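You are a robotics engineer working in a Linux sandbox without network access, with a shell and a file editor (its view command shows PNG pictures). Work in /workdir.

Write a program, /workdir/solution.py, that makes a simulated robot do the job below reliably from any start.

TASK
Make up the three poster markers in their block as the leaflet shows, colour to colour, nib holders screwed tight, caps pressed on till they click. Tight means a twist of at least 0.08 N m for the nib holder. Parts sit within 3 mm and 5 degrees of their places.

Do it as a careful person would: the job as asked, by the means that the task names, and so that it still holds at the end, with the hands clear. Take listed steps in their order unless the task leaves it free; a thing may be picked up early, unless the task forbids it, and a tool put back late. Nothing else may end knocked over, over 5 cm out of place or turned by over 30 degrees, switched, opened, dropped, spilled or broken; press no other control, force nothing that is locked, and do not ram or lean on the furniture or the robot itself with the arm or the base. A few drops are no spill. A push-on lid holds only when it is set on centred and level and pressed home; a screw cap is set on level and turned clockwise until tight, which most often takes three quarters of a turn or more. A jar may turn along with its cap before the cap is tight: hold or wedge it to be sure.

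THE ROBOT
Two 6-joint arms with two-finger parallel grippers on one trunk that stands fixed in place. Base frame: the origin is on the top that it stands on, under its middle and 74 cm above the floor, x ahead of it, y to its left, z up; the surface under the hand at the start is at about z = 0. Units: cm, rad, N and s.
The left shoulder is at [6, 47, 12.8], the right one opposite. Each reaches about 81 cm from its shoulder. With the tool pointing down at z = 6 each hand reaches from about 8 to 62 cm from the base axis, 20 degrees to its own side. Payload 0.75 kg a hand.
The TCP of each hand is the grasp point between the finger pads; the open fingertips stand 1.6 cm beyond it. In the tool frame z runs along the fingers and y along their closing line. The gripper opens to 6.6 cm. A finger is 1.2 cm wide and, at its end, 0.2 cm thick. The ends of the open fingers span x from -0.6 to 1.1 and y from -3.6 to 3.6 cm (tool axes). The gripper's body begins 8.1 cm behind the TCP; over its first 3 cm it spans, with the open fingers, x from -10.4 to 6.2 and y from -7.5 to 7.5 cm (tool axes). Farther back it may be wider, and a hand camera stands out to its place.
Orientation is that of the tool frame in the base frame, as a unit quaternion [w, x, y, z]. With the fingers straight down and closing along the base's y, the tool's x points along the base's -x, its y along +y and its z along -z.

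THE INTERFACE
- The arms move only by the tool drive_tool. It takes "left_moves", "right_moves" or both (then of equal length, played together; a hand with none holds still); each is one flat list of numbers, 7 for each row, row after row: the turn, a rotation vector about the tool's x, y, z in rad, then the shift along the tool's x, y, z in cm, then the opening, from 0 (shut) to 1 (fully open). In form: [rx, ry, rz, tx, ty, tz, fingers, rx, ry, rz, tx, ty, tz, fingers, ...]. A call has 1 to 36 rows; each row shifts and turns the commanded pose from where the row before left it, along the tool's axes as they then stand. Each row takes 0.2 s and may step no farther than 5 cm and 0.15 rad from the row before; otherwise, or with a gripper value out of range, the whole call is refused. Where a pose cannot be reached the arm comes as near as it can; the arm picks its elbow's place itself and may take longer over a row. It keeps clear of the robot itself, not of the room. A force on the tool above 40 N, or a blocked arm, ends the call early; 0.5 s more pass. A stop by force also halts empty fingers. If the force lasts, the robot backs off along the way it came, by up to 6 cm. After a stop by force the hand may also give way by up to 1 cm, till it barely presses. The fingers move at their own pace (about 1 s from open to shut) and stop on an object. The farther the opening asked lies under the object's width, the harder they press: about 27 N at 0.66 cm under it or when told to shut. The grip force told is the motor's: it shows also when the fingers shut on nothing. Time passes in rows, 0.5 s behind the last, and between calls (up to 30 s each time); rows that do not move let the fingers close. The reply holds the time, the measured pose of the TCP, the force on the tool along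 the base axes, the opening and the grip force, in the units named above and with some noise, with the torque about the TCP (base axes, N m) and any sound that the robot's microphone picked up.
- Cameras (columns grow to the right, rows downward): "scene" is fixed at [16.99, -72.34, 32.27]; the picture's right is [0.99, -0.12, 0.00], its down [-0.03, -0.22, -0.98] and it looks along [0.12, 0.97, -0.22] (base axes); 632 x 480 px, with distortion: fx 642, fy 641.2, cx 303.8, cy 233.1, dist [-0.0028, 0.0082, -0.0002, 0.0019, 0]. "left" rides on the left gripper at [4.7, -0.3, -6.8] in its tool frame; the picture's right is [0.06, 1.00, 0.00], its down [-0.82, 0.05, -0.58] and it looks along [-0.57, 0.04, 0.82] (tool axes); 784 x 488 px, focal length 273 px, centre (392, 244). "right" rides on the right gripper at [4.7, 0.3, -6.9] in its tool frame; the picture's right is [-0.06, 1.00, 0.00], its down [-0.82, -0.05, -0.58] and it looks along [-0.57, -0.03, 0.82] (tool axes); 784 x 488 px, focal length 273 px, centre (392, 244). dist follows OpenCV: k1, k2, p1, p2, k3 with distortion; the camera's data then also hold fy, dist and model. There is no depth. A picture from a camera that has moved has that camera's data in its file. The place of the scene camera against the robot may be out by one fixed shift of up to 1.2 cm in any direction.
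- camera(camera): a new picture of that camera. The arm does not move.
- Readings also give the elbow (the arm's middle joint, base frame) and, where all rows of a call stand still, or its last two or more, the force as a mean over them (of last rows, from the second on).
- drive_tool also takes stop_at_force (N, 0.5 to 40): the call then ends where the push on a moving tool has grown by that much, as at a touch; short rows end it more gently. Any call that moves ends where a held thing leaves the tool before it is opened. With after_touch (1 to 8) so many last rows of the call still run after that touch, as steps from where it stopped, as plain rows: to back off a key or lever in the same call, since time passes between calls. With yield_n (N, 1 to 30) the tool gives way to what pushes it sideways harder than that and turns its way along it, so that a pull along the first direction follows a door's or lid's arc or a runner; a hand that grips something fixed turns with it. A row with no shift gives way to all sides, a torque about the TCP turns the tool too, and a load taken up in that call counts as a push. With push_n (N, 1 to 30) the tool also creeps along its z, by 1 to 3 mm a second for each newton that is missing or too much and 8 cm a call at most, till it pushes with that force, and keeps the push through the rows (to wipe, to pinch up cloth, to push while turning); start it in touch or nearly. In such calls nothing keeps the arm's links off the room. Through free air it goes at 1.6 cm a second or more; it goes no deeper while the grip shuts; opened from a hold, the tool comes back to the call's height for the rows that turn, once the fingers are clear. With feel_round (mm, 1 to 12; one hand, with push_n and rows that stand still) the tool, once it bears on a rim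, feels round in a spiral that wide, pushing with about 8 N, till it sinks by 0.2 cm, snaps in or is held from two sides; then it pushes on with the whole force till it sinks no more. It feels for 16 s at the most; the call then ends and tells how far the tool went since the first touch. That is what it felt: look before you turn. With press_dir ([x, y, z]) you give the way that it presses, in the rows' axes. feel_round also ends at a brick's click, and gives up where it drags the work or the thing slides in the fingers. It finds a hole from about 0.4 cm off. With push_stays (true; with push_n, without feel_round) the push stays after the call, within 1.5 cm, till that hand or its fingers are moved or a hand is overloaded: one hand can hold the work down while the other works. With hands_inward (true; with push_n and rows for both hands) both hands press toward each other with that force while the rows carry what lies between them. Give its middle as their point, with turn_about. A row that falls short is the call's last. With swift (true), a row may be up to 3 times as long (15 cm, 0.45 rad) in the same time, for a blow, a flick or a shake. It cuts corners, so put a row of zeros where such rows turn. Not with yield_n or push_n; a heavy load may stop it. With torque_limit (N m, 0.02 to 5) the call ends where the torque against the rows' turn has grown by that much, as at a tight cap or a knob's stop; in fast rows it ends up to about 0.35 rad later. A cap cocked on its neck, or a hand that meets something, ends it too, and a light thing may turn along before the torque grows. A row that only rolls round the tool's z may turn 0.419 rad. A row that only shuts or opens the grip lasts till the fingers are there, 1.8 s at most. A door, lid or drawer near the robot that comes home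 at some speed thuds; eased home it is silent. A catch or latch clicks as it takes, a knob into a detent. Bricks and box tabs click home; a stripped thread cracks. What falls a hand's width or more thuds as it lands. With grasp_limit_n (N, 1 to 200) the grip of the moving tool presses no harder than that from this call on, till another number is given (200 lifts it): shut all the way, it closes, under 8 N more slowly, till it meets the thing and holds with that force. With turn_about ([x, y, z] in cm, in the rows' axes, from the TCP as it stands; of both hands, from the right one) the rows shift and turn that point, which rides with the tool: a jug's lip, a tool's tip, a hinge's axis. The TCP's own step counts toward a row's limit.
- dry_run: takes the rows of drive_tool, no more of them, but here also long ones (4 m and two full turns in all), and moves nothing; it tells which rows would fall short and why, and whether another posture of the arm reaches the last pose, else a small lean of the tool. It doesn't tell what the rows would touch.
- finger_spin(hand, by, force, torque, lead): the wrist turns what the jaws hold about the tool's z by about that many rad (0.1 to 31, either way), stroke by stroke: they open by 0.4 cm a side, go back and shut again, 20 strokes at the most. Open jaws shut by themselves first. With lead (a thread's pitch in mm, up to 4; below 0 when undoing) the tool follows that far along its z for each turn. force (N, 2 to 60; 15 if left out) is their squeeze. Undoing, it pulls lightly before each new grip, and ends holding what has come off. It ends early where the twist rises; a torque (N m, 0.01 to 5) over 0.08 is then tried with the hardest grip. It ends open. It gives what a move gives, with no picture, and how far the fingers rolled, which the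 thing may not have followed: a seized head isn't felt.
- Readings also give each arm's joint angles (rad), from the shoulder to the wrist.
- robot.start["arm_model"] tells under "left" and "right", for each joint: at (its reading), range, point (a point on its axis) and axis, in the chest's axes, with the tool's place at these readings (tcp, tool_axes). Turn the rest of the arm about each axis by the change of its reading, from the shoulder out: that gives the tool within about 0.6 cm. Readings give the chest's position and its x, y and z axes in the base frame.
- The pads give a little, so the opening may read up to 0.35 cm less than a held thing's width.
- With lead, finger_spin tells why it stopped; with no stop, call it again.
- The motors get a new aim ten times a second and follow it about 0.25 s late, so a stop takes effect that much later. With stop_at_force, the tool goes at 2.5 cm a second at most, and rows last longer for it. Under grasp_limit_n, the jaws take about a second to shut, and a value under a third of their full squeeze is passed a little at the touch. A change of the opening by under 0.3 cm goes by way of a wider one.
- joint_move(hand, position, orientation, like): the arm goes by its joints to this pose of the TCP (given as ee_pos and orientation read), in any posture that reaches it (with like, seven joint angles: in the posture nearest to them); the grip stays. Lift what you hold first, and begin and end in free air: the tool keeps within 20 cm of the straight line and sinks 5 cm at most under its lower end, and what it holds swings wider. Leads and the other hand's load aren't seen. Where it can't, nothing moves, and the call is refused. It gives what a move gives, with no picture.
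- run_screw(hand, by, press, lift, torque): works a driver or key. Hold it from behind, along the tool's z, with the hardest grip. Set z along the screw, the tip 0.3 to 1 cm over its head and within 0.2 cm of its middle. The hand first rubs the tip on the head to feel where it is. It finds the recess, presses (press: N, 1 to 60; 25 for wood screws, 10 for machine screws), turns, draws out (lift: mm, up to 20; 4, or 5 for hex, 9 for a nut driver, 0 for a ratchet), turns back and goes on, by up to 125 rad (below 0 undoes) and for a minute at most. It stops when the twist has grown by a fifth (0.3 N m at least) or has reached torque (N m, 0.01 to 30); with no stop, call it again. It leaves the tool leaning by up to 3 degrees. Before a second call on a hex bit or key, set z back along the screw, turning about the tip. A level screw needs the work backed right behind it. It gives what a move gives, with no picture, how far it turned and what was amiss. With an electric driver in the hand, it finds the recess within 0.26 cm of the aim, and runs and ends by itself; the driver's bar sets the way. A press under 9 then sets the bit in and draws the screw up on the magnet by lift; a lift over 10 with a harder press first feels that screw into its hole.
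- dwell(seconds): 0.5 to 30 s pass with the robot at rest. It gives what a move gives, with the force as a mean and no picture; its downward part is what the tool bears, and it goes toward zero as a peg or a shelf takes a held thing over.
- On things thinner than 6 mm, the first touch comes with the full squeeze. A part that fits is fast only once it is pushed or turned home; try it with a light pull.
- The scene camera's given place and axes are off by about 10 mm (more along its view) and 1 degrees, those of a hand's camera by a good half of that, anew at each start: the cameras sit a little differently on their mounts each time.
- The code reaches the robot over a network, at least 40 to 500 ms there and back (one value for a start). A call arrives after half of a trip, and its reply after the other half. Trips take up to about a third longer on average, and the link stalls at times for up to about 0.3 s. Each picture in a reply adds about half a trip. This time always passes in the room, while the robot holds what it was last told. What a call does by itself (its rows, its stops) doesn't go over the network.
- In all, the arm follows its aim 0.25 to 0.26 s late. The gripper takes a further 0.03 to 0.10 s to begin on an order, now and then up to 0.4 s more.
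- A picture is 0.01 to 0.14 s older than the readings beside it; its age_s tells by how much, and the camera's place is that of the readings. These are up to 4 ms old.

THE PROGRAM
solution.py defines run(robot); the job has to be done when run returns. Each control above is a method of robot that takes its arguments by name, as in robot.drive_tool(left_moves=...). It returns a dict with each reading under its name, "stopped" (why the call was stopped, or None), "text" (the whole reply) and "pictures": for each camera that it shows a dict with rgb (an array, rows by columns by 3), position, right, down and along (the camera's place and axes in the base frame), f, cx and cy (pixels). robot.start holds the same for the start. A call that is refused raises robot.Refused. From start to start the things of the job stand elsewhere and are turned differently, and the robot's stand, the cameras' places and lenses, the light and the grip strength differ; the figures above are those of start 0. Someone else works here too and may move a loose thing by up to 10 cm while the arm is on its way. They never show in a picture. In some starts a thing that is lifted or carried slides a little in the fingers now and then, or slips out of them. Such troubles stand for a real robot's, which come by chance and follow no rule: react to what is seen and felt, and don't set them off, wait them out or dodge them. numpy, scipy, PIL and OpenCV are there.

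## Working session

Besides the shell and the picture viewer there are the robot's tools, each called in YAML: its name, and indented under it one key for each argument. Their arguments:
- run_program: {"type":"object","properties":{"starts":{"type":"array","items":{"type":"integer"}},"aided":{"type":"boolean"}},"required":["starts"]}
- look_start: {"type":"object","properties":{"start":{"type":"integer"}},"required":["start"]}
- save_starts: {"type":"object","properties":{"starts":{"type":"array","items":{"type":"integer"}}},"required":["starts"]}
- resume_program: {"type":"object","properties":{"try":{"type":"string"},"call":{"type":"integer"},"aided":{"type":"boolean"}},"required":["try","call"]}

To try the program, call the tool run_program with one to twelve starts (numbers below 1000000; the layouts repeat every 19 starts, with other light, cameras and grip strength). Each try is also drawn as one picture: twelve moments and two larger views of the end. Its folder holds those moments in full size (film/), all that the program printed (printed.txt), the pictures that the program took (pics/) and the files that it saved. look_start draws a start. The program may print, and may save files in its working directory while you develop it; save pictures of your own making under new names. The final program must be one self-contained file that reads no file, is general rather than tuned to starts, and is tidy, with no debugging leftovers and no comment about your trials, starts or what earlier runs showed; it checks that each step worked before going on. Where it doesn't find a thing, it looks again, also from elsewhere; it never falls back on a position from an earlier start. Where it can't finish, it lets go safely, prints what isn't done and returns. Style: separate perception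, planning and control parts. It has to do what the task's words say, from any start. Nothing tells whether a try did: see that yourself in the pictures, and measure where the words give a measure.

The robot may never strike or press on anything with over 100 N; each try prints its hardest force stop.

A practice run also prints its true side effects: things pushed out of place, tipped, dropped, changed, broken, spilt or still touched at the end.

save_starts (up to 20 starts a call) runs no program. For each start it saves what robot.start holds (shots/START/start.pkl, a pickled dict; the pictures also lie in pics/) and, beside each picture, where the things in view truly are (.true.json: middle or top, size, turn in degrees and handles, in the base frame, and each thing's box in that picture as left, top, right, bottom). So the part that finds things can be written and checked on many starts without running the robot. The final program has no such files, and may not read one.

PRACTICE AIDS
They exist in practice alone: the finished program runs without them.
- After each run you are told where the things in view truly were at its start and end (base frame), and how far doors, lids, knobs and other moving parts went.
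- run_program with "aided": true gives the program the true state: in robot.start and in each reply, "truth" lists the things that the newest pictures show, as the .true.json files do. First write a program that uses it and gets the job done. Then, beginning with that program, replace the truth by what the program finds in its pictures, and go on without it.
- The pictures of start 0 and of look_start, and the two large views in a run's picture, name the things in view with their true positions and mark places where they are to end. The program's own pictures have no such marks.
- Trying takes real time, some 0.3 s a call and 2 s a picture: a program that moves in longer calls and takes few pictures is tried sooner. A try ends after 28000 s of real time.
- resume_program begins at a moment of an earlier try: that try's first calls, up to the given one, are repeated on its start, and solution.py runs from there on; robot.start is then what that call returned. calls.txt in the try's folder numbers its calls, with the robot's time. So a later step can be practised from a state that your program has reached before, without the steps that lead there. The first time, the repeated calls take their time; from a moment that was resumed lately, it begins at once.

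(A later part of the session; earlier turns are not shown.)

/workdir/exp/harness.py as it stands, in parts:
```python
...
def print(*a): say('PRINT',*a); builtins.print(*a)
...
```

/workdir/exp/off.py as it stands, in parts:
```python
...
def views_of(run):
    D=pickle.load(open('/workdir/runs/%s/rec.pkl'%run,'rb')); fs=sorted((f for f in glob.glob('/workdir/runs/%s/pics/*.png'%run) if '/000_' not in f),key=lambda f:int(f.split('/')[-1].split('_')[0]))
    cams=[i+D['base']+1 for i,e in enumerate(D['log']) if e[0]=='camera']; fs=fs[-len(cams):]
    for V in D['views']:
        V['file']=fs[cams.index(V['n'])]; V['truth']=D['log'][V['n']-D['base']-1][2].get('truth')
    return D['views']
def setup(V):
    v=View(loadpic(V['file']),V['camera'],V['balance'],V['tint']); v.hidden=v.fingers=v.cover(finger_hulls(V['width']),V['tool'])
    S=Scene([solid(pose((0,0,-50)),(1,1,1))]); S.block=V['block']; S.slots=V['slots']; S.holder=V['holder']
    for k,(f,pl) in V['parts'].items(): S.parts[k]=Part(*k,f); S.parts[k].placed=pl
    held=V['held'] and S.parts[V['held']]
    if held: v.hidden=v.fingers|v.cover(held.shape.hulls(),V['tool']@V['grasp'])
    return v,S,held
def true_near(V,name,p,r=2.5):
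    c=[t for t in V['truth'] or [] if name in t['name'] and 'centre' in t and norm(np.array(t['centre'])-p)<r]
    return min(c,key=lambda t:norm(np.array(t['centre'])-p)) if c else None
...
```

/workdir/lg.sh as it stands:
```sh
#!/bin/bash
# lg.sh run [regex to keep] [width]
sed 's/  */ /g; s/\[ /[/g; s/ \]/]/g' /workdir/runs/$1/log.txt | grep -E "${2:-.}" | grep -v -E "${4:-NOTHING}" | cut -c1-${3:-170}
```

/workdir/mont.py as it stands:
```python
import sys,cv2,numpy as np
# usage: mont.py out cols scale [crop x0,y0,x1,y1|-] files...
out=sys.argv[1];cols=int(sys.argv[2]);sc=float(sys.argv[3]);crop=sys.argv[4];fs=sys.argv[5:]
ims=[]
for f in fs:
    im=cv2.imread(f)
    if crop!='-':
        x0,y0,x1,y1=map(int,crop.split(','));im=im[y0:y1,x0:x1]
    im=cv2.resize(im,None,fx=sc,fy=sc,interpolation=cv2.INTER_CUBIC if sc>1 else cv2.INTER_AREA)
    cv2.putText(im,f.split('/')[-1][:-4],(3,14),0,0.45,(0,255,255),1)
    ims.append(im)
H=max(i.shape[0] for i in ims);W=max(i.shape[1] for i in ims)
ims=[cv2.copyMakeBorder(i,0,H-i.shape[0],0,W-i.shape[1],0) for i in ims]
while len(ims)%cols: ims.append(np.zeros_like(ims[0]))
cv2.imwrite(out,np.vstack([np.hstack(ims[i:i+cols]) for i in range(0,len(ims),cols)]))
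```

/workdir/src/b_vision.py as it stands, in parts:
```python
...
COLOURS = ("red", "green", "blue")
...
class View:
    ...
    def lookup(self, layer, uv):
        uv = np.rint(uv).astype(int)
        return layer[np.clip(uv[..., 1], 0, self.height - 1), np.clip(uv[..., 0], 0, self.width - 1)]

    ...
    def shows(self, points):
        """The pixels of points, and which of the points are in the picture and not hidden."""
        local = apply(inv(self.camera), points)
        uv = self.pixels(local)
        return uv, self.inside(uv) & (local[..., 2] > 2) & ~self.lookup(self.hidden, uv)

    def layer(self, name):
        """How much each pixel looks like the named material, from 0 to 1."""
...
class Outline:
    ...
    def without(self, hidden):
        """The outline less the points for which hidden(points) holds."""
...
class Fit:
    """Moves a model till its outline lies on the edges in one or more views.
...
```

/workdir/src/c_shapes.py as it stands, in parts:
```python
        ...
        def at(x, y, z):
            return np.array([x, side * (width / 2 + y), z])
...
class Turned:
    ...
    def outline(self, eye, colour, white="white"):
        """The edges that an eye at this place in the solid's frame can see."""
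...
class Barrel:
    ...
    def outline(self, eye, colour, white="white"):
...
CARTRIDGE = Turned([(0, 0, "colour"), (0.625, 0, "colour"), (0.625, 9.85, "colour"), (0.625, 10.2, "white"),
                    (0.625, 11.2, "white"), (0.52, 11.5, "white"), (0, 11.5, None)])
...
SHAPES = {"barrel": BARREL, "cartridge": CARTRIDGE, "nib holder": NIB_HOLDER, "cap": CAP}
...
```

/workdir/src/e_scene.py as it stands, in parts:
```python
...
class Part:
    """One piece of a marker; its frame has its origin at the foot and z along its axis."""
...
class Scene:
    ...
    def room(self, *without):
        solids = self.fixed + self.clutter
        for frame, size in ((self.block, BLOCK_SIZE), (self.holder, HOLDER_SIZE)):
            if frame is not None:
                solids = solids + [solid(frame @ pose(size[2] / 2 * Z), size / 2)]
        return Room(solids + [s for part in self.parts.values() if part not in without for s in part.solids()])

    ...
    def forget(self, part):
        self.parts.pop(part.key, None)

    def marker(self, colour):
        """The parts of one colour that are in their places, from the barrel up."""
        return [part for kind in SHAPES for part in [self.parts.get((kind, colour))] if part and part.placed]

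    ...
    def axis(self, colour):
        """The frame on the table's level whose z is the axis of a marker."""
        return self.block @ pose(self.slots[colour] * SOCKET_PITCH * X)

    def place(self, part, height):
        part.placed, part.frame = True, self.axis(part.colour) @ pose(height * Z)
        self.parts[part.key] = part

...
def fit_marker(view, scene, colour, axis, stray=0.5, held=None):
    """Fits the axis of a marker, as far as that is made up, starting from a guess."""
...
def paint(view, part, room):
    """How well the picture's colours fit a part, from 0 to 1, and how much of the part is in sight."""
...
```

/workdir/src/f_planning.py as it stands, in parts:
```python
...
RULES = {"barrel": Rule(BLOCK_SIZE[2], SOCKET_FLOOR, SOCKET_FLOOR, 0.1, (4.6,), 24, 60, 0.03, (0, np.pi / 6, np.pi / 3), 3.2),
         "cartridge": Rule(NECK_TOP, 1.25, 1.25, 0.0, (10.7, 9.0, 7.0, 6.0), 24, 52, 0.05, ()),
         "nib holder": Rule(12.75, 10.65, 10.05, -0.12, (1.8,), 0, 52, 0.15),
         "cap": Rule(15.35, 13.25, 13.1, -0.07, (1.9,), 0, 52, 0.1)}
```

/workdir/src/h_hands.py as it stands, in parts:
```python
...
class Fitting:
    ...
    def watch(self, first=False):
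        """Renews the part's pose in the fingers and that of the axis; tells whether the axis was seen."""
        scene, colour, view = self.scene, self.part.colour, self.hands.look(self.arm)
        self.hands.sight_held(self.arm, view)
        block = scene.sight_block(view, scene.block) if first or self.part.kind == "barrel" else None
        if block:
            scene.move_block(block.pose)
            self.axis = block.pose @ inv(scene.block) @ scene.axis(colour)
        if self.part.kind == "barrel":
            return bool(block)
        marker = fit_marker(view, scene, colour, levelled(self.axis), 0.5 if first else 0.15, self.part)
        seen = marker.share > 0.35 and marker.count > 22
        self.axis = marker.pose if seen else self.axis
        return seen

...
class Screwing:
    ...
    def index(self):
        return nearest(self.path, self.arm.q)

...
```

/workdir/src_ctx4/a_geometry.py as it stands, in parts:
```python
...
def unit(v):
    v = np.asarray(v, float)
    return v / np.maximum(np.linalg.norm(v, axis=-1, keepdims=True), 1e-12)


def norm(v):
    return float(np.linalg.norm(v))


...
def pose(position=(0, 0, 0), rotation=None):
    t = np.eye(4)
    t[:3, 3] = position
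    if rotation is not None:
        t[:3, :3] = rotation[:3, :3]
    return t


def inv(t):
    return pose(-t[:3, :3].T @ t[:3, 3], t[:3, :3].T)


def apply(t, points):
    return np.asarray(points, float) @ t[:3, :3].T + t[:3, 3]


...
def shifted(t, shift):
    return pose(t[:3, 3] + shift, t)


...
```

run_program:
  starts: [76,77,78,82,84,87]
  aided: true

```text
start 76: the program ran to its end; ended at 918 s after 409 calls; force stops 0; side effects: none; picture: runs/036_start76/film.png
truly, at the start (base frame, cm): marker block middle [24.8, 9.0, 1.7], turned 165.0 degrees; marker barrel middle [32.2, 35.0, 1.1], turned -85.0 degrees; ink cartridge middle [30.9, -19.4, 6.4], turned -75.0 degrees; marker barrel middle [17.8, 21.4, 1.1], turned -116.0 degrees; ink cartridge middle [32.1, -23.8, 6.4], turned -75.0 degrees; marker barrel middle [38.3, 28.3, 1.1], turned -104.0 degrees; ink cartridge middle [29.7, -15.1, 6.4], turned -75.0 degrees; nib holder middle [22.9, -10.1, 2.7], turned -55.0 degrees; marker cap middle [46.6, 0.8, 1.6], turned 56.0 degrees; nib holder middle [29.9, -6.6, 2.7], turned 134.0 degrees; marker cap middle [46.1, 5.6, 1.6], turned 71.0 degrees; nib holder middle [9.9, 0.5, 2.7], turned 100.0 degrees; marker cap middle [36.0, -3.9, 1.6], turned -21.0 degrees; cartridge holder middle [30.9, -19.4, 2.0], turned -75.0 degrees; memo cube middle [36.0, -32.0, 2.5], turned -94.0 degrees; memo cube middle [26.5, -31.5, 2.5], turned -87.0 degrees
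truly, at the end (base frame, cm): marker block middle [24.8, 9.0, 1.7], turned 165.0 degrees; marker barrel middle [30.8, 7.3, 5.9], turned 165.0 degrees; ink cartridge middle [30.8, 7.3, 7.0], turned -87.0 degrees; marker barrel middle [24.8, 9.0, 5.9], turned 165.0 degrees; ink cartridge middle [24.8, 9.0, 7.0], turned -54.0 degrees; marker barrel middle [18.8, 10.6, 5.9], turned -15.0 degrees; ink cartridge middle [18.9, 10.6, 7.0], turned -64.0 degrees; nib holder middle [22.9, -10.1, 2.7], turned -55.0 degrees; marker cap middle [46.6, 0.8, 1.6], turned 56.0 degrees; nib holder middle [29.9, -6.6, 2.7], turned 134.0 degrees; marker cap middle [46.1, 5.6, 1.6], turned 71.0 degrees; nib holder middle [9.9, 0.5, 2.7], turned 100.0 degrees; marker cap middle [36.0, -3.9, 1.6], turned -21.0 degrees; memo cube middle [26.0, -41.0, 2.5], turned -85.0 degrees; memo cube middle [35.5, -41.5, 2.5], turned -96.0 degrees; memo cube middle [26.5, -31.5, 2.5], turned -87.0 degrees
Setback: the red cartridge is not in its place.
Setback: the blue cartridge is not in its place.
Setback: the green cartridge is not in its place.
Setback: the red cartridge is not in its place.
Setback: the red cartridge is not in its place.
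Setback: the red cartridge is not in its place.
EXC

start 77: the program ran to its end; ended at 1025 s after 539 calls; force stops 0; side effects: none; picture: runs/036_start77/film.png
truly, at the start (base frame, cm): marker block middle [33.0, 8.1, 1.7], turned -88.0 degrees; marker barrel middle [28.8, 41.7, 1.1], turned -76.0 degrees; ink cartridge middle [37.9, -11.0, 6.4], turned -90.0 degrees; marker barrel middle [19.6, 21.2, 1.1], turned -100.0 degrees; ink cartridge middle [37.9, -15.5, 6.4], turned -90.0 degrees; marker barrel middle [18.9, 33.8, 1.1], turned -98.0 degrees; ink cartridge middle [37.9, -6.5, 6.4], turned -90.0 degrees; nib holder middle [24.7, 6.6, 2.7], turned -1.0 degrees; marker cap middle [22.9, 11.0, 1.6], turned -63.0 degrees; nib holder middle [16.0, -16.0, 2.7], turned -91.0 degrees; marker cap middle [22.2, -9.1, 1.6], turned 58.0 degrees; nib holder middle [52.7, -23.3, 2.7], turned -56.0 degrees; marker cap middle [22.1, -17.5, 1.6], turned -127.0 degrees; cartridge holder middle [37.9, -11.0, 2.0], turned -90.0 degrees; marker leaflet middle [59.6, 6.9, 13.3], turned -81.0 degrees; memo cube middle [26.5, -26.5, 2.5], turned -87.0 degrees
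truly, at the end (base frame, cm): marker block middle [33.0, 8.2, 1.7], turned -89.0 degrees; marker barrel middle [32.9, 14.4, 5.9], turned -90.0 degrees; marker barrel middle [33.0, 8.2, 5.9], turned 180.0 degrees; marker barrel middle [33.1, 2.0, 5.9], turned -91.0 degrees; nib holder middle [32.9, 14.4, 12.7], turned 159.0 degrees; marker cap middle [32.9, 14.4, 14.7], turned 26.0 degrees; nib holder middle [33.0, 8.2, 12.7], turned -106.0 degrees; marker cap middle [33.0, 8.2, 14.7], turned -91.0 degrees; nib holder middle [33.1, 2.0, 12.7], turned -21.0 degrees; marker cap middle [33.1, 2.0, 14.7], turned -140.0 degrees; memo cube middle [26.0, -36.0, 2.5], turned -85.0 degrees; memo cube middle [35.5, -36.5, 2.5], turned -96.0 degrees; memo cube middle [26.5, -26.5, 2.5], turned -87.0 degrees; display base middle [29.5, -55.0, 1.8], turned -90.0 degrees; memo cube middle [36.0, -27.0, 2.5], turned -94.0 degrees; divider middle [41.6, -51.0, 2.3], turned -90.0 degrees
Setback: the green barrel is not where it was.
Setback: the green cartridge is not in its place.
Setback: the green cartridge is not in its place.
All three markers are made up.

start 78: the program ran to its end; ended at 1360 s after 614 calls; force stops 0; side effects: none; picture: runs/036_start78/film.png
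truly, at the start (base frame, cm): marker block middle [28.5, 4.0, 1.7], turned 128.0 degrees; marker barrel middle [18.5, 28.7, 1.1], turned -78.0 degrees; ink cartridge middle [39.0, -18.5, 6.4], turned -67.0 degrees; marker barrel middle [37.2, 21.1, 1.1], turned -106.0 degrees; ink cartridge middle [40.8, -22.7, 6.4], turned -67.0 degrees; marker barrel middle [40.2, 28.3, 1.1], turned -114.0 degrees; ink cartridge middle [37.3, -14.4, 6.4], turned -67.0 degrees; nib holder middle [48.5, -12.6, 2.7], turned -34.0 degrees; marker cap middle [47.7, -34.4, 1.6], turned 178.0 degrees; nib holder middle [27.9, -10.9, 2.7], turned -44.0 degrees; marker cap middle [11.5, -10.4, 1.6], turned 158.0 degrees; nib holder middle [49.5, 8.3, 2.7], turned 32.0 degrees; marker cap middle [25.3, -17.3, 1.6], turned -118.0 degrees; cartridge holder middle [39.0, -18.5, 2.0], turned -67.0 degrees; memo cube middle [36.0, -32.0, 2.5], turned -94.0 degrees; memo cube middle [26.5, -31.5, 2.5], turned -87.0 degrees
truly, at the end (base frame, cm): marker block middle [28.5, 4.0, 1.7], turned 127.0 degrees; marker barrel middle [32.3, -0.9, 5.9], turned 126.0 degrees; marker barrel middle [28.5, 4.1, 5.9], turned -53.0 degrees; marker barrel middle [24.8, 9.0, 5.9], turned -53.0 degrees; nib holder middle [32.3, -0.9, 12.7], turned 146.0 degrees; marker cap middle [32.3, -0.9, 14.7], turned -142.0 degrees; nib holder middle [28.5, 4.1, 12.7], turned -29.0 degrees; marker cap middle [28.5, 4.1, 14.7], turned -88.0 degrees; nib holder middle [24.8, 9.0, 12.7], turned -153.0 degrees; marker cap middle [24.8, 9.0, 14.7], turned 64.0 degrees; memo cube middle [26.0, -41.0, 2.5], turned -85.0 degrees; memo cube middle [35.5, -41.5, 2.5], turned -96.0 degrees; memo cube middle [26.5, -31.5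, 2.5], turned -87.0 degrees; memo cube middle [36.0, -32.0, 2.5], turned -94.0 degrees; display base middle [29.5, -60.0, 1.8], turned -90.0 degrees; divider middle [41.6, -56.0, 2.3], turned -90.0 degrees
Setback: the green cartridge is not in its place.
Setback: the red cartridge is not in its place.
Setback: the green cartridge is not in its place.
Setback: the green cartridge is not in its place.
All three markers are made up.

start 82: the program ran to its end; ended at 783 s after 367 calls; force stops 0; side effects: none; picture: runs/036_start82/film.png
truly, at the start (base frame, cm): marker block middle [20.0, 17.5, 1.7], turned -52.0 degrees; marker barrel middle [34.5, 46.1, 1.1], turned -80.0 degrees; ink cartridge middle [40.4, -9.7, 6.4], turned -91.0 degrees; marker barrel middle [39.8, 31.4, 1.1], turned -92.0 degrees; ink cartridge middle [40.3, -14.2, 6.4], turned -91.0 degrees; marker barrel middle [20.3, 35.3, 1.1], turned -75.0 degrees; ink cartridge middle [40.5, -5.2, 6.4], turned -91.0 degrees; nib holder middle [36.9, 22.5, 2.7], turned -3.0 degrees; marker cap middle [48.2, 22.9, 1.6], turned 56.0 degrees; nib holder middle [39.0, 13.2, 2.7], turned 146.0 degrees; marker cap middle [37.6, 2.6, 1.6], turned 18.0 degrees; nib holder middle [48.2, 14.5, 2.7], turned -158.0 degrees; marker cap middle [30.9, -3.6, 1.6], turned 53.0 degrees; divider middle [41.6, -46.0, 2.3], turned -90.0 degrees; divider middle [41.6, -50.0, 2.3], turned -90.0 degrees; divider middle [41.6, -54.0, 2.3], turned -90.0 degrees
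truly, at the end (base frame, cm): marker block middle [20.0, 17.4, 1.7], turned -52.0 degrees; marker barrel middle [16.2, 22.3, 5.9], turned -52.0 degrees; ink cartridge middle [16.2, 22.3, 7.0], turned -120.0 degrees; marker barrel middle [20.0, 17.4, 5.9], turned 128.0 degrees; ink cartridge middle [20.0, 17.4, 7.0], turned -171.0 degrees; marker barrel middle [23.8, 12.6, 5.9], turned -52.0 degrees; ink cartridge middle [23.9, 12.7, 7.0], turned -99.0 degrees; nib holder middle [36.9, 22.5, 2.7], turned -3.0 degrees; marker cap middle [48.2, 22.9, 1.6], turned 56.0 degrees; nib holder middle [39.0, 13.2, 2.7], turned 146.0 degrees; marker cap middle [37.6, 2.6, 1.6], turned 18.0 degrees; nib holder middle [48.2, 14.5, 2.7], turned -158.0 degrees; marker cap middle [30.9, -3.6, 1.6], turned 53.0 degrees; memo cube middle [26.0, -31.0, 2.5], turned -85.0 degrees; display base middle [29.5, -50.0, 1.8], turned -90.0 degrees; memo cube middle [35.5, -31.5, 2.5], turned -96.0 degrees
Setback: the green cartridge is not in its place.
Setback: the green cartridge is not in its place.
Setback: the green cartridge is not in its place.
Setback: the green cartridge is not in its place.
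Setback: the green cartridge is not in its place.
Not done: green cartridge, red nib holder, green nib holder, blue nib holder, red cap, green cap, blue cap.

start 84: the program ran to its end; ended at 1062 s after 556 calls; force stops 0; side effects: none; picture: runs/036_start84/film.png
truly, at the start (base frame, cm): marker block middle [39.3, 8.9, 1.7], turned -4.0 degrees; marker barrel middle [19.2, 31.5, 1.1], turned -81.0 degrees; ink cartridge middle [32.7, -17.5, 6.4], turned -63.0 degrees; marker barrel middle [35.4, 17.7, 1.1], turned -77.0 degrees; ink cartridge middle [34.7, -21.5, 6.4], turned -63.0 degrees; marker barrel middle [33.6, 26.5, 1.1], turned -90.0 degrees; ink cartridge middle [30.6, -13.5, 6.4], turned -63.0 degrees; nib holder middle [43.2, -11.4, 2.7], turned -92.0 degrees; marker cap middle [21.5, -13.2, 1.6], turned 87.0 degrees; nib holder middle [17.9, 21.4, 2.7], turned -101.0 degrees; marker cap middle [16.4, -4.3, 1.6], turned 166.0 degrees; nib holder middle [45.0, -1.3, 2.7], turned 92.0 degrees; marker cap middle [22.6, 0.5, 1.6], turned 114.0 degrees; cartridge holder middle [32.7, -17.5, 2.0], turned -63.0 degrees; marker leaflet middle [61.6, 8.7, 13.3], turned -88.0 degrees; memo cube middle [36.0, -32.0, 2.5], turned -94.0 degrees
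truly, at the end (base frame, cm): marker block middle [39.2, 8.7, 1.7], turned -6.0 degrees; marker barrel middle [33.0, 9.3, 5.9], turned -96.0 degrees; marker barrel middle [39.2, 8.7, 5.9], turned 174.0 degrees; marker barrel middle [45.4, 8.1, 5.9], turned 174.0 degrees; nib holder middle [33.0, 9.3, 12.7], turned -72.0 degrees; marker cap middle [33.0, 9.3, 14.7], turned 113.0 degrees; nib holder middle [39.2, 8.7, 12.7], turned -92.0 degrees; marker cap middle [39.2, 8.7, 14.7], turned -170.0 degrees; nib holder middle [45.4, 8.1, 12.7], turned 101.0 degrees; marker cap middle [45.4, 8.1, 14.7], turned 128.0 degrees; memo cube middle [26.0, -41.0, 2.5], turned -85.0 degrees; memo cube middle [35.5, -41.5, 2.5], turned -96.0 degrees; memo cube middle [26.5, -31.5, 2.5], turned -87.0 degrees; memo cube middle [36.0, -32.0, 2.5], turned -94.0 degrees; divider middle [41.6, -56.0, 2.3], turned -90.0 degrees; display base middle [29.5, -60.0, 1.8], turned -90.0 degrees
Setback: the green cartridge is not in its place.
Setback: the green cartridge is not in its place.
All three markers are made up.

start 87: the program ran to its end; ended at 1020 s after 426 calls; force stops 0; side effects: none; picture: runs/036_start87/film.png
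truly, at the start (base frame, cm): marker block middle [12.0, 13.0, 1.7], turned 178.0 degrees; marker barrel middle [29.3, 33.5, 1.1], turned -74.0 degrees; ink cartridge middle [35.0, -15.6, 6.4], turned -118.0 degrees; marker barrel middle [35.3, 23.4, 1.1], turned -90.0 degrees; ink cartridge middle [32.9, -19.6, 6.4], turned -118.0 degrees; marker barrel middle [14.4, 29.0, 1.1], turned -114.0 degrees; ink cartridge middle [37.1, -11.6, 6.4], turned -118.0 degrees; nib holder middle [24.1, -11.9, 2.7], turned -10.0 degrees; marker cap middle [18.6, 22.0, 1.6], turned 91.0 degrees; nib holder middle [24.5, 1.4, 2.7], turned -116.0 degrees; marker cap middle [42.9, -28.1, 1.6], turned 48.0 degrees; nib holder middle [17.6, 3.6, 2.7], turned 34.0 degrees; marker cap middle [40.6, 1.8, 1.6], turned -6.0 degrees; cartridge holder middle [35.0, -15.6, 2.0], turned -118.0 degrees; marker leaflet middle [57.7, 0.2, 13.3], turned -89.0 degrees; memo cube middle [31.0, -32.0, 2.5], turned -94.0 degrees
truly, at the end (base frame, cm): marker block middle [12.0, 13.0, 1.7], turned 178.0 degrees; marker barrel middle [18.3, 12.8, 5.9], turned 88.0 degrees; ink cartridge middle [18.2, 12.8, 7.0], turned -5.0 degrees; marker barrel middle [12.0, 13.1, 5.9], turned 178.0 degrees; ink cartridge middle [12.0, 13.0, 7.0], turned -85.0 degrees; marker barrel middle [5.8, 13.3, 5.9], turned -92.0 degrees; ink cartridge middle [5.9, 13.2, 7.0], turned -81.0 degrees; nib holder middle [24.1, -11.9, 2.7], turned -10.0 degrees; marker cap middle [18.6, 22.0, 1.6], turned 91.0 degrees; nib holder middle [24.5, 1.4, 2.7], turned -116.0 degrees; marker cap middle [42.9, -28.1, 1.6], turned 48.0 degrees; nib holder middle [17.6, 3.6, 2.7], turned 34.0 degrees; marker cap middle [40.6, 1.8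, 1.6], turned -6.0 degrees; memo cube middle [30.5, -41.5, 2.5], turned -96.0 degrees; memo cube middle [21.0, -41.0, 2.5], turned -85.0 degrees; memo cube middle [31.0, -32.0, 2.5], turned -94.0 degrees
Setback: the red cartridge is not in its place.
Setback: the green cartridge is not in its place.
Setback: the red cartridge is not in its place.
Setback: the red cartridge is not in its place.
Setback: the red cartridge is not in its place.
Setback: the red cartridge is not in its place.
Not done: red cartridge, green cartridge, red nib holder, green nib holder, blue nib holder, red cap, green cap, blue cap.
```

```bash
cd /workdir; for s in 76 77 78 82 84 87; do echo == $s; ./lg.sh 036_start$s 'paint .* cartridge|fit_marker' 100 | grep -B1 'paint' | grep -v '^--' | awk '/fit_marker/{a=$0;next} a{print a; print $0; a=""}' | sed 's/fit_marker//; s/ at .*//' | paste - - | cut -c1-150 | head -8; done
```

```text
== 76
[103 209s 277]  [0.09 -0.29 -0.34] [0.9 0.3 -0.4] share 0.80 n 81	[105 215s 287] paint red cartridge 0.90 0.83
[122 240s 316]  [0.04 -0.09 -0.19] [-0.1 0.7 -3.9] share 0.82 n 67	[122 240s 316] paint red cartridge 0.00 0.32
[189 383s 483]  [0.06 -0.03 -0.22] [-0.3 0.3 -0.1] share 0.84 n 75	[189 383s 483] paint blue cartridge 0.00 0.32
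[256 532s 672]  [0.1 -0.05 -0.22] [-0.2 0.3 -0.2] share 0.86 n 76	[256 532s 672] paint green cartridge 0.00 0.33
[305 656s 824]  [-0.13 0.2 -0.23] [0.2 -0.1 0.5] share 0.81 n 65	[305 656s 824] paint red cartridge 0.00 0.31
[355 784s 972]  [-0.14 0.18 -0.21] [0.1 -0.1 0.] share 0.82 n 66	[355 784s 972] paint red cartridge 0.00 0.30
[405 912s 1122]  [-0.16 0.17 -0.21] [0.1 -0.1 -0.3] share 0.76 n 61	[405 912s 1122] paint red cartridge 0.00 0.30
== 77
[102 202s 263]  [-0.18 -0. 0.09] [0.2 -0.1 1.9] share 0.55 n 42	[105 217s 281] paint blue cartridge 0.98 0.81
[122 242s 311]  [-0.17 0.04 -0.17] [0.2 0.1 -1.4] share 0.78 n 62	[122 242s 311] paint blue cartridge 0.99 0.30
[142 277s 353]  [-0.27 0.16 -0.16] [0.1 -0. 0.4] share 0.81 n 63	[142 277s 353] paint red cartridge 0.99 0.24
[163 313s 389]  [0.28 0. -0.19] [0.2 0.1 1.7] share 0.80 n 65	[163 313s 389] paint green cartridge 0.00 0.33
[213 433s 527]  [0.35 -0.01 -0.15] [0.3 0.1 2.6] share 0.85 n 68	[213 433s 527] paint green cartridge 0.29 0.37
[263 553s 675]  [0.33 -0.02 -0.16] [0.3 0.1 2.1] share 0.82 n 66	[263 553s 675] paint green cartridge 0.34 0.36
== 78
[82 176s 207]  [-0. 0.05 -0.02] [0. -0.1 0.1] share 0.66 n 42	[85 187s 218] paint green cartridge 0.89 0.87
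[101 215s 254]  [0.41 -0.09 -0.19] [-0.6 0.6 2.2] share 0.77 n 62	[101 215s 254] paint green cartridge 0.00 0.31
[168 377s 433]  [0.54 0.02 -0.15] [-0.5 0.6 1.8] share 0.74 n 61	[168 377s 433] paint blue cartridge 0.83 0.37
[187 409s 471]  [0.23 0.05 -0.12] [-0.4 0.9 -0.4] share 0.83 n 68	[187 409s 471] paint red cartridge 0.16 0.36
[236 541s 618]  [-0.03 0.06 -0.13] [-0.3 0.1 -0.4] share 0.83 n 68	[236 541s 618] paint red cartridge 0.32 0.38
[239 551s 628]  [0.49 -0.05 -0.2] [-0.6 0.3 3.2] share 0.83 n 67	[239 551s 629] paint green cartridge 0.00 0.31
[289 681s 766]  [0.49 -0.07 -0.18] [-0.5 0.4 2.8] share 0.73 n 59	[289 681s 766] paint green cartridge 0.00 0.31
[339 812s 901]  [0.5 -0.03 -0.17] [-0.6 0.4 2.6] share 0.77 n 62	[339 812s 901] paint green cartridge 0.56 0.33
== 82
[85 160s 213]  [-0.01 -0.06 0.09] [0. -0.1 0.] share 0.64 n 41	[88 177s 229] paint blue cartridge 0.96 0.76
[114 216s 278]  [-0.26 0.05 -0.17] [-0.1 0.2 0.3] share 0.81 n 66	[114 216s 278] paint blue cartridge 0.92 0.21
[135 255s 323]  [0.05 -0.08 -0.09] [0. -0. 0.] share 0.84 n 69	[135 255s 323] paint green cartridge 0.00 0.34
[210 414s 519]  [0.3 0.04 -0.09] [0.2 -0.2 -0.1] share 0.79 n 65	[210 414s 519] paint red cartridge 0.46 0.28
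[212 416s 523]  [0.2 0.03 -0.09] [0.1 -0. 0.] share 0.84 n 68	[212 416s 523] paint green cartridge 0.01 0.34
[262 537s 673]  [0.26 0.06 -0.1] [0.1 -0.1 0.3] share 0.83 n 68	[262 537s 673] paint green cartridge 0.06 0.35
[312 656s 811]  [0.22 0.11 -0.08] [0.1 -0. 0.3] share 0.87 n 71	[312 656s 811] paint green cartridge 0.02 0.34
[362 775s 942]  [0.19 0.07 -0.08] [0. -0.1 -0.1] share 0.83 n 67	[362 775s 942] paint green cartridge 0.02 0.34
== 84
[86 172s 208]  [-0.1 0.12 0.05] [-0.4 0.1 0.8] share 0.67 n 43	[88 179s 216] paint green cartridge 0.93 0.80
[104 204s 245]  [0.14 -0.04 -0.2] [-0.4 0.2 0.1] share 0.66 n 53	[104 204s 245] paint green cartridge 0.00 0.26
[173 365s 426]  [-0.17 0.22 -0.15] [-0. -0.3 -1.1] share 0.84 n 67	[173 365s 426] paint blue cartridge 0.40 0.29
[192 395s 462]  [-0.01 0.26 -0.13] [-0. -0.3 -0.9] share 0.83 n 68	[192 395s 462] paint red cartridge 0.79 0.27
[195 403s 470]  [0.32 -0.04 -0.18] [-0.4 0.2 -1.] share 0.65 n 52	[195 403s 470] paint green cartridge 0.00 0.32
[245 528s 616]  [0.1 -0.24 -0.16] [-0.4 0.2 -0.2] share 0.67 n 54	[245 528s 616] paint green cartridge 0.43 0.36
== 87
[103 208s 263]  [-0.04 -0.04 0.2] [0.5 -0.2 -0.1] share 0.62 n 40	[106 222s 279] paint red cartridge 0.96 0.79
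[128 260s 323]  [-0.15 -0.29 -0.17] [-0.2 -0.1 -2.] share 0.71 n 58	[128 260s 323] paint red cartridge 0.20 0.28
[195 420s 500]  [-0.03 -0.07 -0.03] [0. -0.2 -0.8] share 0.88 n 78	[195 420s 500] paint blue cartridge 0.45 0.34
[222 467s 556]  [-0.02 0.04 0.05] [0.3 -0.7 -0.8] share 0.81 n 73	[222 467s 556] paint green cartridge 0.11 0.33
[271 601s 724]  [-0.15 -0.31 -0.13] [-0.2 -0.1 -1.] share 0.77 n 63	[271 601s 724] paint red cartridge 0.00 0.34
[321 736s 878]  [-0.12 -0.23 -0.17] [-0.2 -0.1 -0.8] share 0.78 n 64	[321 736s 878] paint red cartridge 0.15 0.34
[371 872s 1025]  [-0.15 -0.3 -0.11] [-0.1 -0. -0.1] share 0.79 n 65	[371 872s 1025] paint red cartridge 0.11 0.33
[421 1008s 1172]  [-0.17 -0.29 -0.14] [-0.2 -0.1 -1.3] share 0.77 n 63	[421 1008s 1172] paint red cartridge 0.05 0.33
```

```bash
cd /workdir; ./py mont.py /tmp/m.jpg 3 0.55 - runs/036_start76/f122.jpg runs/036_start77/f122.jpg runs/036_start77/f163.jpg runs/036_start82/f135.jpg runs/036_start84/f104.jpg runs/036_start87/f128.jpg
```

```text
(no output)
```

View /tmp/m.jpg

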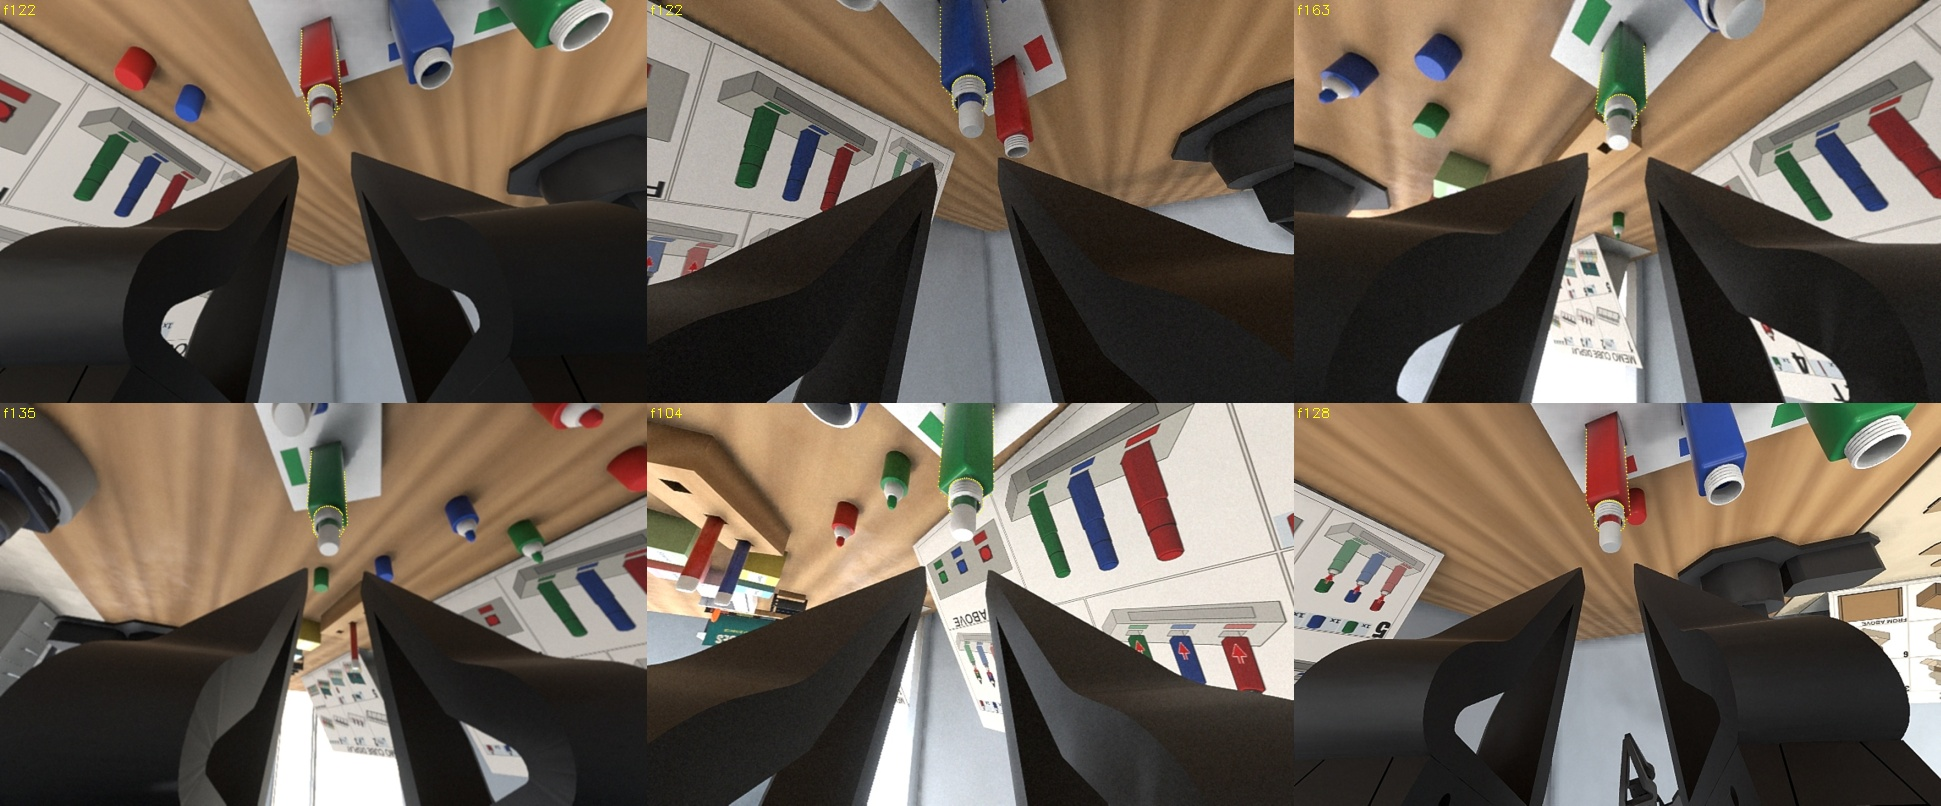

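```bash
cd /workdir; cat > exp/p1.py <<'E'
# presence check of placed parts: positives and negatives
from exp.off import *
np.set_printoptions(precision=2)
def best(v,part,room,dzs):
    return max(paint(v,part.at(shifted(part.frame,dz*Z)),room)[0] for dz in dzs)
R={}
for run in sys.argv[1:]:
    for V in views_of(run):
        if V['held']: continue
        v,S,held=setup(V)
        for c in COLOURS:
            mk=S.marker(c)
            if not mk: continue
            ax=S.axis(c); d=norm((V['tool']@pose(4.5*Z)-ax)[:2,3])
            if d>(9 if mk[-1].kind=='barrel' else 2.5) or V['tool'][2,3]>22: continue
            f=fit_marker(v,S,c,ax)
            if f.share<.3 or f.count<20: 
                if d<2.5: print('weak',run,V['n'],mk[-1],'%.2f %d'%(f.share,f.count))
                continue
            top=mk[-1]; kinds=list(SHAPES); dzs=np.arange(-.3,.46,.15)
            if d<2.5:
                p=top.at(f.pose@pose(top.frame[2,3]*Z)); R.setdefault((top.kind,'yes'),[]).append((best(v,p,S.room(top),dzs),run[-2:],V['n']))
            if top.kind!='cap':
                k=kinds[kinds.index(top.kind)+1]; p=Part(k,c,None); S.place(p,RULES[k].foot); f=fit_marker(v,S,c,ax)
                q=p.at(f.pose@pose(p.frame[2,3]*Z)); 
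                if paint(v,q,S.room(p))[1]>.15: R.setdefault((k,'no'),[]).append((best(v,q,S.room(p),dzs),run[-2:],V['n']))
                S.forget(p)
for k,r in sorted(R.items()):
    r.sort(); print(k,len(r),' '.join('%.2f'%x[0] for x in r)); print('   ',r[:2] if k[1]=='yes' else r[-3:])
E
./py exp/p1.py 036_start76 036_start77 036_start78 036_start82 036_start84 036_start87 035_start62 2>&1 | cut -c1-420
```

```text
('barrel', 'yes') 21 1.00 1.00 1.00 1.00 1.00 1.00 1.00 1.00 1.00 1.00 1.00 1.00 1.00 1.00 1.00 1.00 1.00 1.00 1.00 1.00 1.00
    [(1.0, '62', 48), (1.0, '62', 69)]
('cap', 'no') 36 0.13 0.17 0.19 0.22 0.22 0.23 0.24 0.24 0.25 0.25 0.26 0.26 0.27 0.28 0.29 0.30 0.30 0.30 0.30 0.31 0.31 0.31 0.31 0.31 0.32 0.32 0.32 0.33 0.33 0.33 0.33 0.34 0.36 0.36 0.37 0.40
    [(0.3570721779564561, '84', 343), (0.36688957809243955, '84', 341), (0.3978524087518993, '78', 511)]
('cap', 'yes') 13 0.99 0.99 1.00 1.00 1.00 1.00 1.00 1.00 1.00 1.00 1.00 1.00 1.00
    [(0.9881069848250769, '62', 373), (0.99165984933952, '84', 508)]
('cartridge', 'no') 20 0.00 0.00 0.00 0.00 0.00 0.00 0.00 0.00 0.00 0.00 0.05 0.06 0.14 0.18 0.19 0.25 0.32 0.42 0.47 0.67
    [(0.4233029642370622, '78', 101), (0.467239058405504, '78', 168), (0.6744220810190441, '78', 168)]
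('cartridge', 'yes') 40 0.00 0.00 0.00 0.00 0.00 0.00 0.00 0.00 0.00 0.00 0.00 0.00 0.00 0.00 0.01 0.02 0.02 0.05 0.06 0.11 0.15 0.16 0.20 0.29 0.32 0.34 0.35 0.40 0.43 0.46 0.52 0.55 0.56 0.74 0.79 0.83 0.88 0.92 0.99 0.99
    [(0.0, '76', 122), (0.0, '76', 256)]
('nib holder', 'no') 40 0.00 0.00 0.02 0.02 0.02 0.02 0.02 0.02 0.02 0.02 0.03 0.03 0.03 0.03 0.03 0.04 0.04 0.04 0.04 0.04 0.04 0.04 0.04 0.04 0.04 0.04 0.04 0.04 0.04 0.04 0.04 0.05 0.05 0.05 0.05 0.07 0.09 0.09 0.11 0.15
    [(0.0924626156380028, '82', 114), (0.11094903012265153, '84', 245), (0.14765604430142468, '84', 104)]
('nib holder', 'yes') 36 0.86 0.87 0.89 0.92 0.92 0.93 0.93 0.94 0.94 0.95 0.95 0.95 0.95 0.95 0.96 0.96 0.96 0.97 0.97 0.98 0.99 0.99 0.99 0.99 0.99 0.99 0.99 0.99 1.00 1.00 1.00 1.00 1.00 1.00 1.00 1.00
    [(0.8597952259700583, '78', 366), (0.8735457996826765, '78', 410)]
```

```bash
cd /workdir; cat > exp/p2.py <<'E'
from exp.off import *
np.set_printoptions(precision=2)
def head(v,p,room,white):
    eye=v.camera[:3,3]; o=CARTRIDGE.outline(apply(inv(p.frame),eye),p.colour,white).without(lambda q:q[:,2]<10.1)
    f=Fit([(v,v.hidden)],lambda x:shifted(p.frame,x),lambda e,k:o,[.1,.1,.1],(5,3,2))
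    pa=CARTRIDGE.patches[CARTRIDGE.patches[:,7]>0]; pa=pa[np.sum(pa[:,3:6]*unit(apply(inv(f.pose),eye)-pa[:,:3]),1)>.3]
    uv,sh=v.shows(apply(f.pose,pa[:,:3]))
    return f,v.lookup(v.layer('white'),uv[sh]).mean()
R={}
for run in sys.argv[1:]:
    for V in views_of(run):
        if V['held']: continue
        v,S,held=setup(V)
        for c in COLOURS:
            mk=S.marker(c)
            if not mk or len(mk)>2: continue
            ax=S.axis(c); d=norm((V['tool']@pose(4.5*Z)-ax)[:2,3])
            if d>9 or V['tool'][2,3]>22 or V['tool'][2,3]<13: continue
            f=fit_marker(v,S,c,ax)
            if f.share<.3 or f.count<20: continue
            p=Part('cartridge',c,f.pose@pose(1.25*Z))
            if not v.shows(apply(p.frame,11.5*Z)[None])[1][0]: continue
            a,w=head(v,p,None,'any'); b,w2=head(v,p,None,'white')
            there=true_near(V,'cartridge',apply(ax,7*Z)) is not None
            R.setdefault((there,d<2.5),[]).append((a.share*w,a.share,w,b.share,*a.x,int(run[-2:]),V['n']))
for k,r in sorted(R.items()):
    r=np.array(sorted(r)); print(k,len(r)); print(r[:6] if k[0] else r[-6:]); print(np.median(r,0))
E
./py exp/p2.py 036_start76 036_start77 036_start78 036_start82 036_start84 036_start87 035_start62 2>&1 | cut -c1-420
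```

```text
(False, False) 9
[[  0.03   0.13   0.2    0.13  -0.01   0.02   0.03  76.   122.  ]
 [  0.03   0.12   0.25   0.12   0.01  -0.07  -0.03  84.   173.  ]
 [  0.03   0.15   0.22   0.11   0.15   0.06   0.11  78.   168.  ]
 [  0.03   0.13   0.26   0.1    0.    -0.14  -0.17  87.   128.  ]
 [  0.04   0.15   0.29   0.07   0.06  -0.04  -0.05  87.   195.  ]
 [  0.05   0.17   0.26   0.12   0.1   -0.06  -0.1   76.   189.  ]]
[  0.03   0.14   0.22   0.11   0.05  -0.04  -0.01  82.   128.  ]
(True, False) 34
[[  0.28   0.28   1.     0.11  -0.04   0.07  -0.01  84.   341.  ]
 [  0.5    0.5    1.     0.12  -0.04   0.08   0.02  78.   484.  ]
 [  0.53   0.53   1.     0.03   0.04   0.09   0.02  78.   410.  ]
 [  0.53   0.53   1.     0.25   0.14   0.05   0.01  84.   343.  ]
 [  0.58   0.58   1.     0.58   0.04   0.02   0.01  77.   406.  ]
 [  0.64   0.64   1.     0.48  -0.04   0.03  -0.01  62.   172.  ]]
[  0.83   0.83   1.     0.73  -0.03  -0.02  -0.02  78.   312.  ]
(True, True) 40
[[  0.74   0.74   1.     0.71  -0.05   0.01  -0.01  77.   263.  ]
 [  0.74   0.74   1.     0.72  -0.05   0.01  -0.01  77.   213.  ]
 [  0.75   0.75   1.     0.72   0.01   0.08  -0.07  82.   362.  ]
 [  0.75   0.75   1.     0.75   0.     0.08  -0.07  82.   312.  ]
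 [  0.75   0.75   1.     0.72   0.     0.09  -0.06  82.   262.  ]
 [  0.75   0.75   1.     0.75   0.01   0.09  -0.06  82.   135.  ]]
[  0.82   0.82   1.     0.82  -0.03  -0.04  -0.03  78.   211.  ]
```

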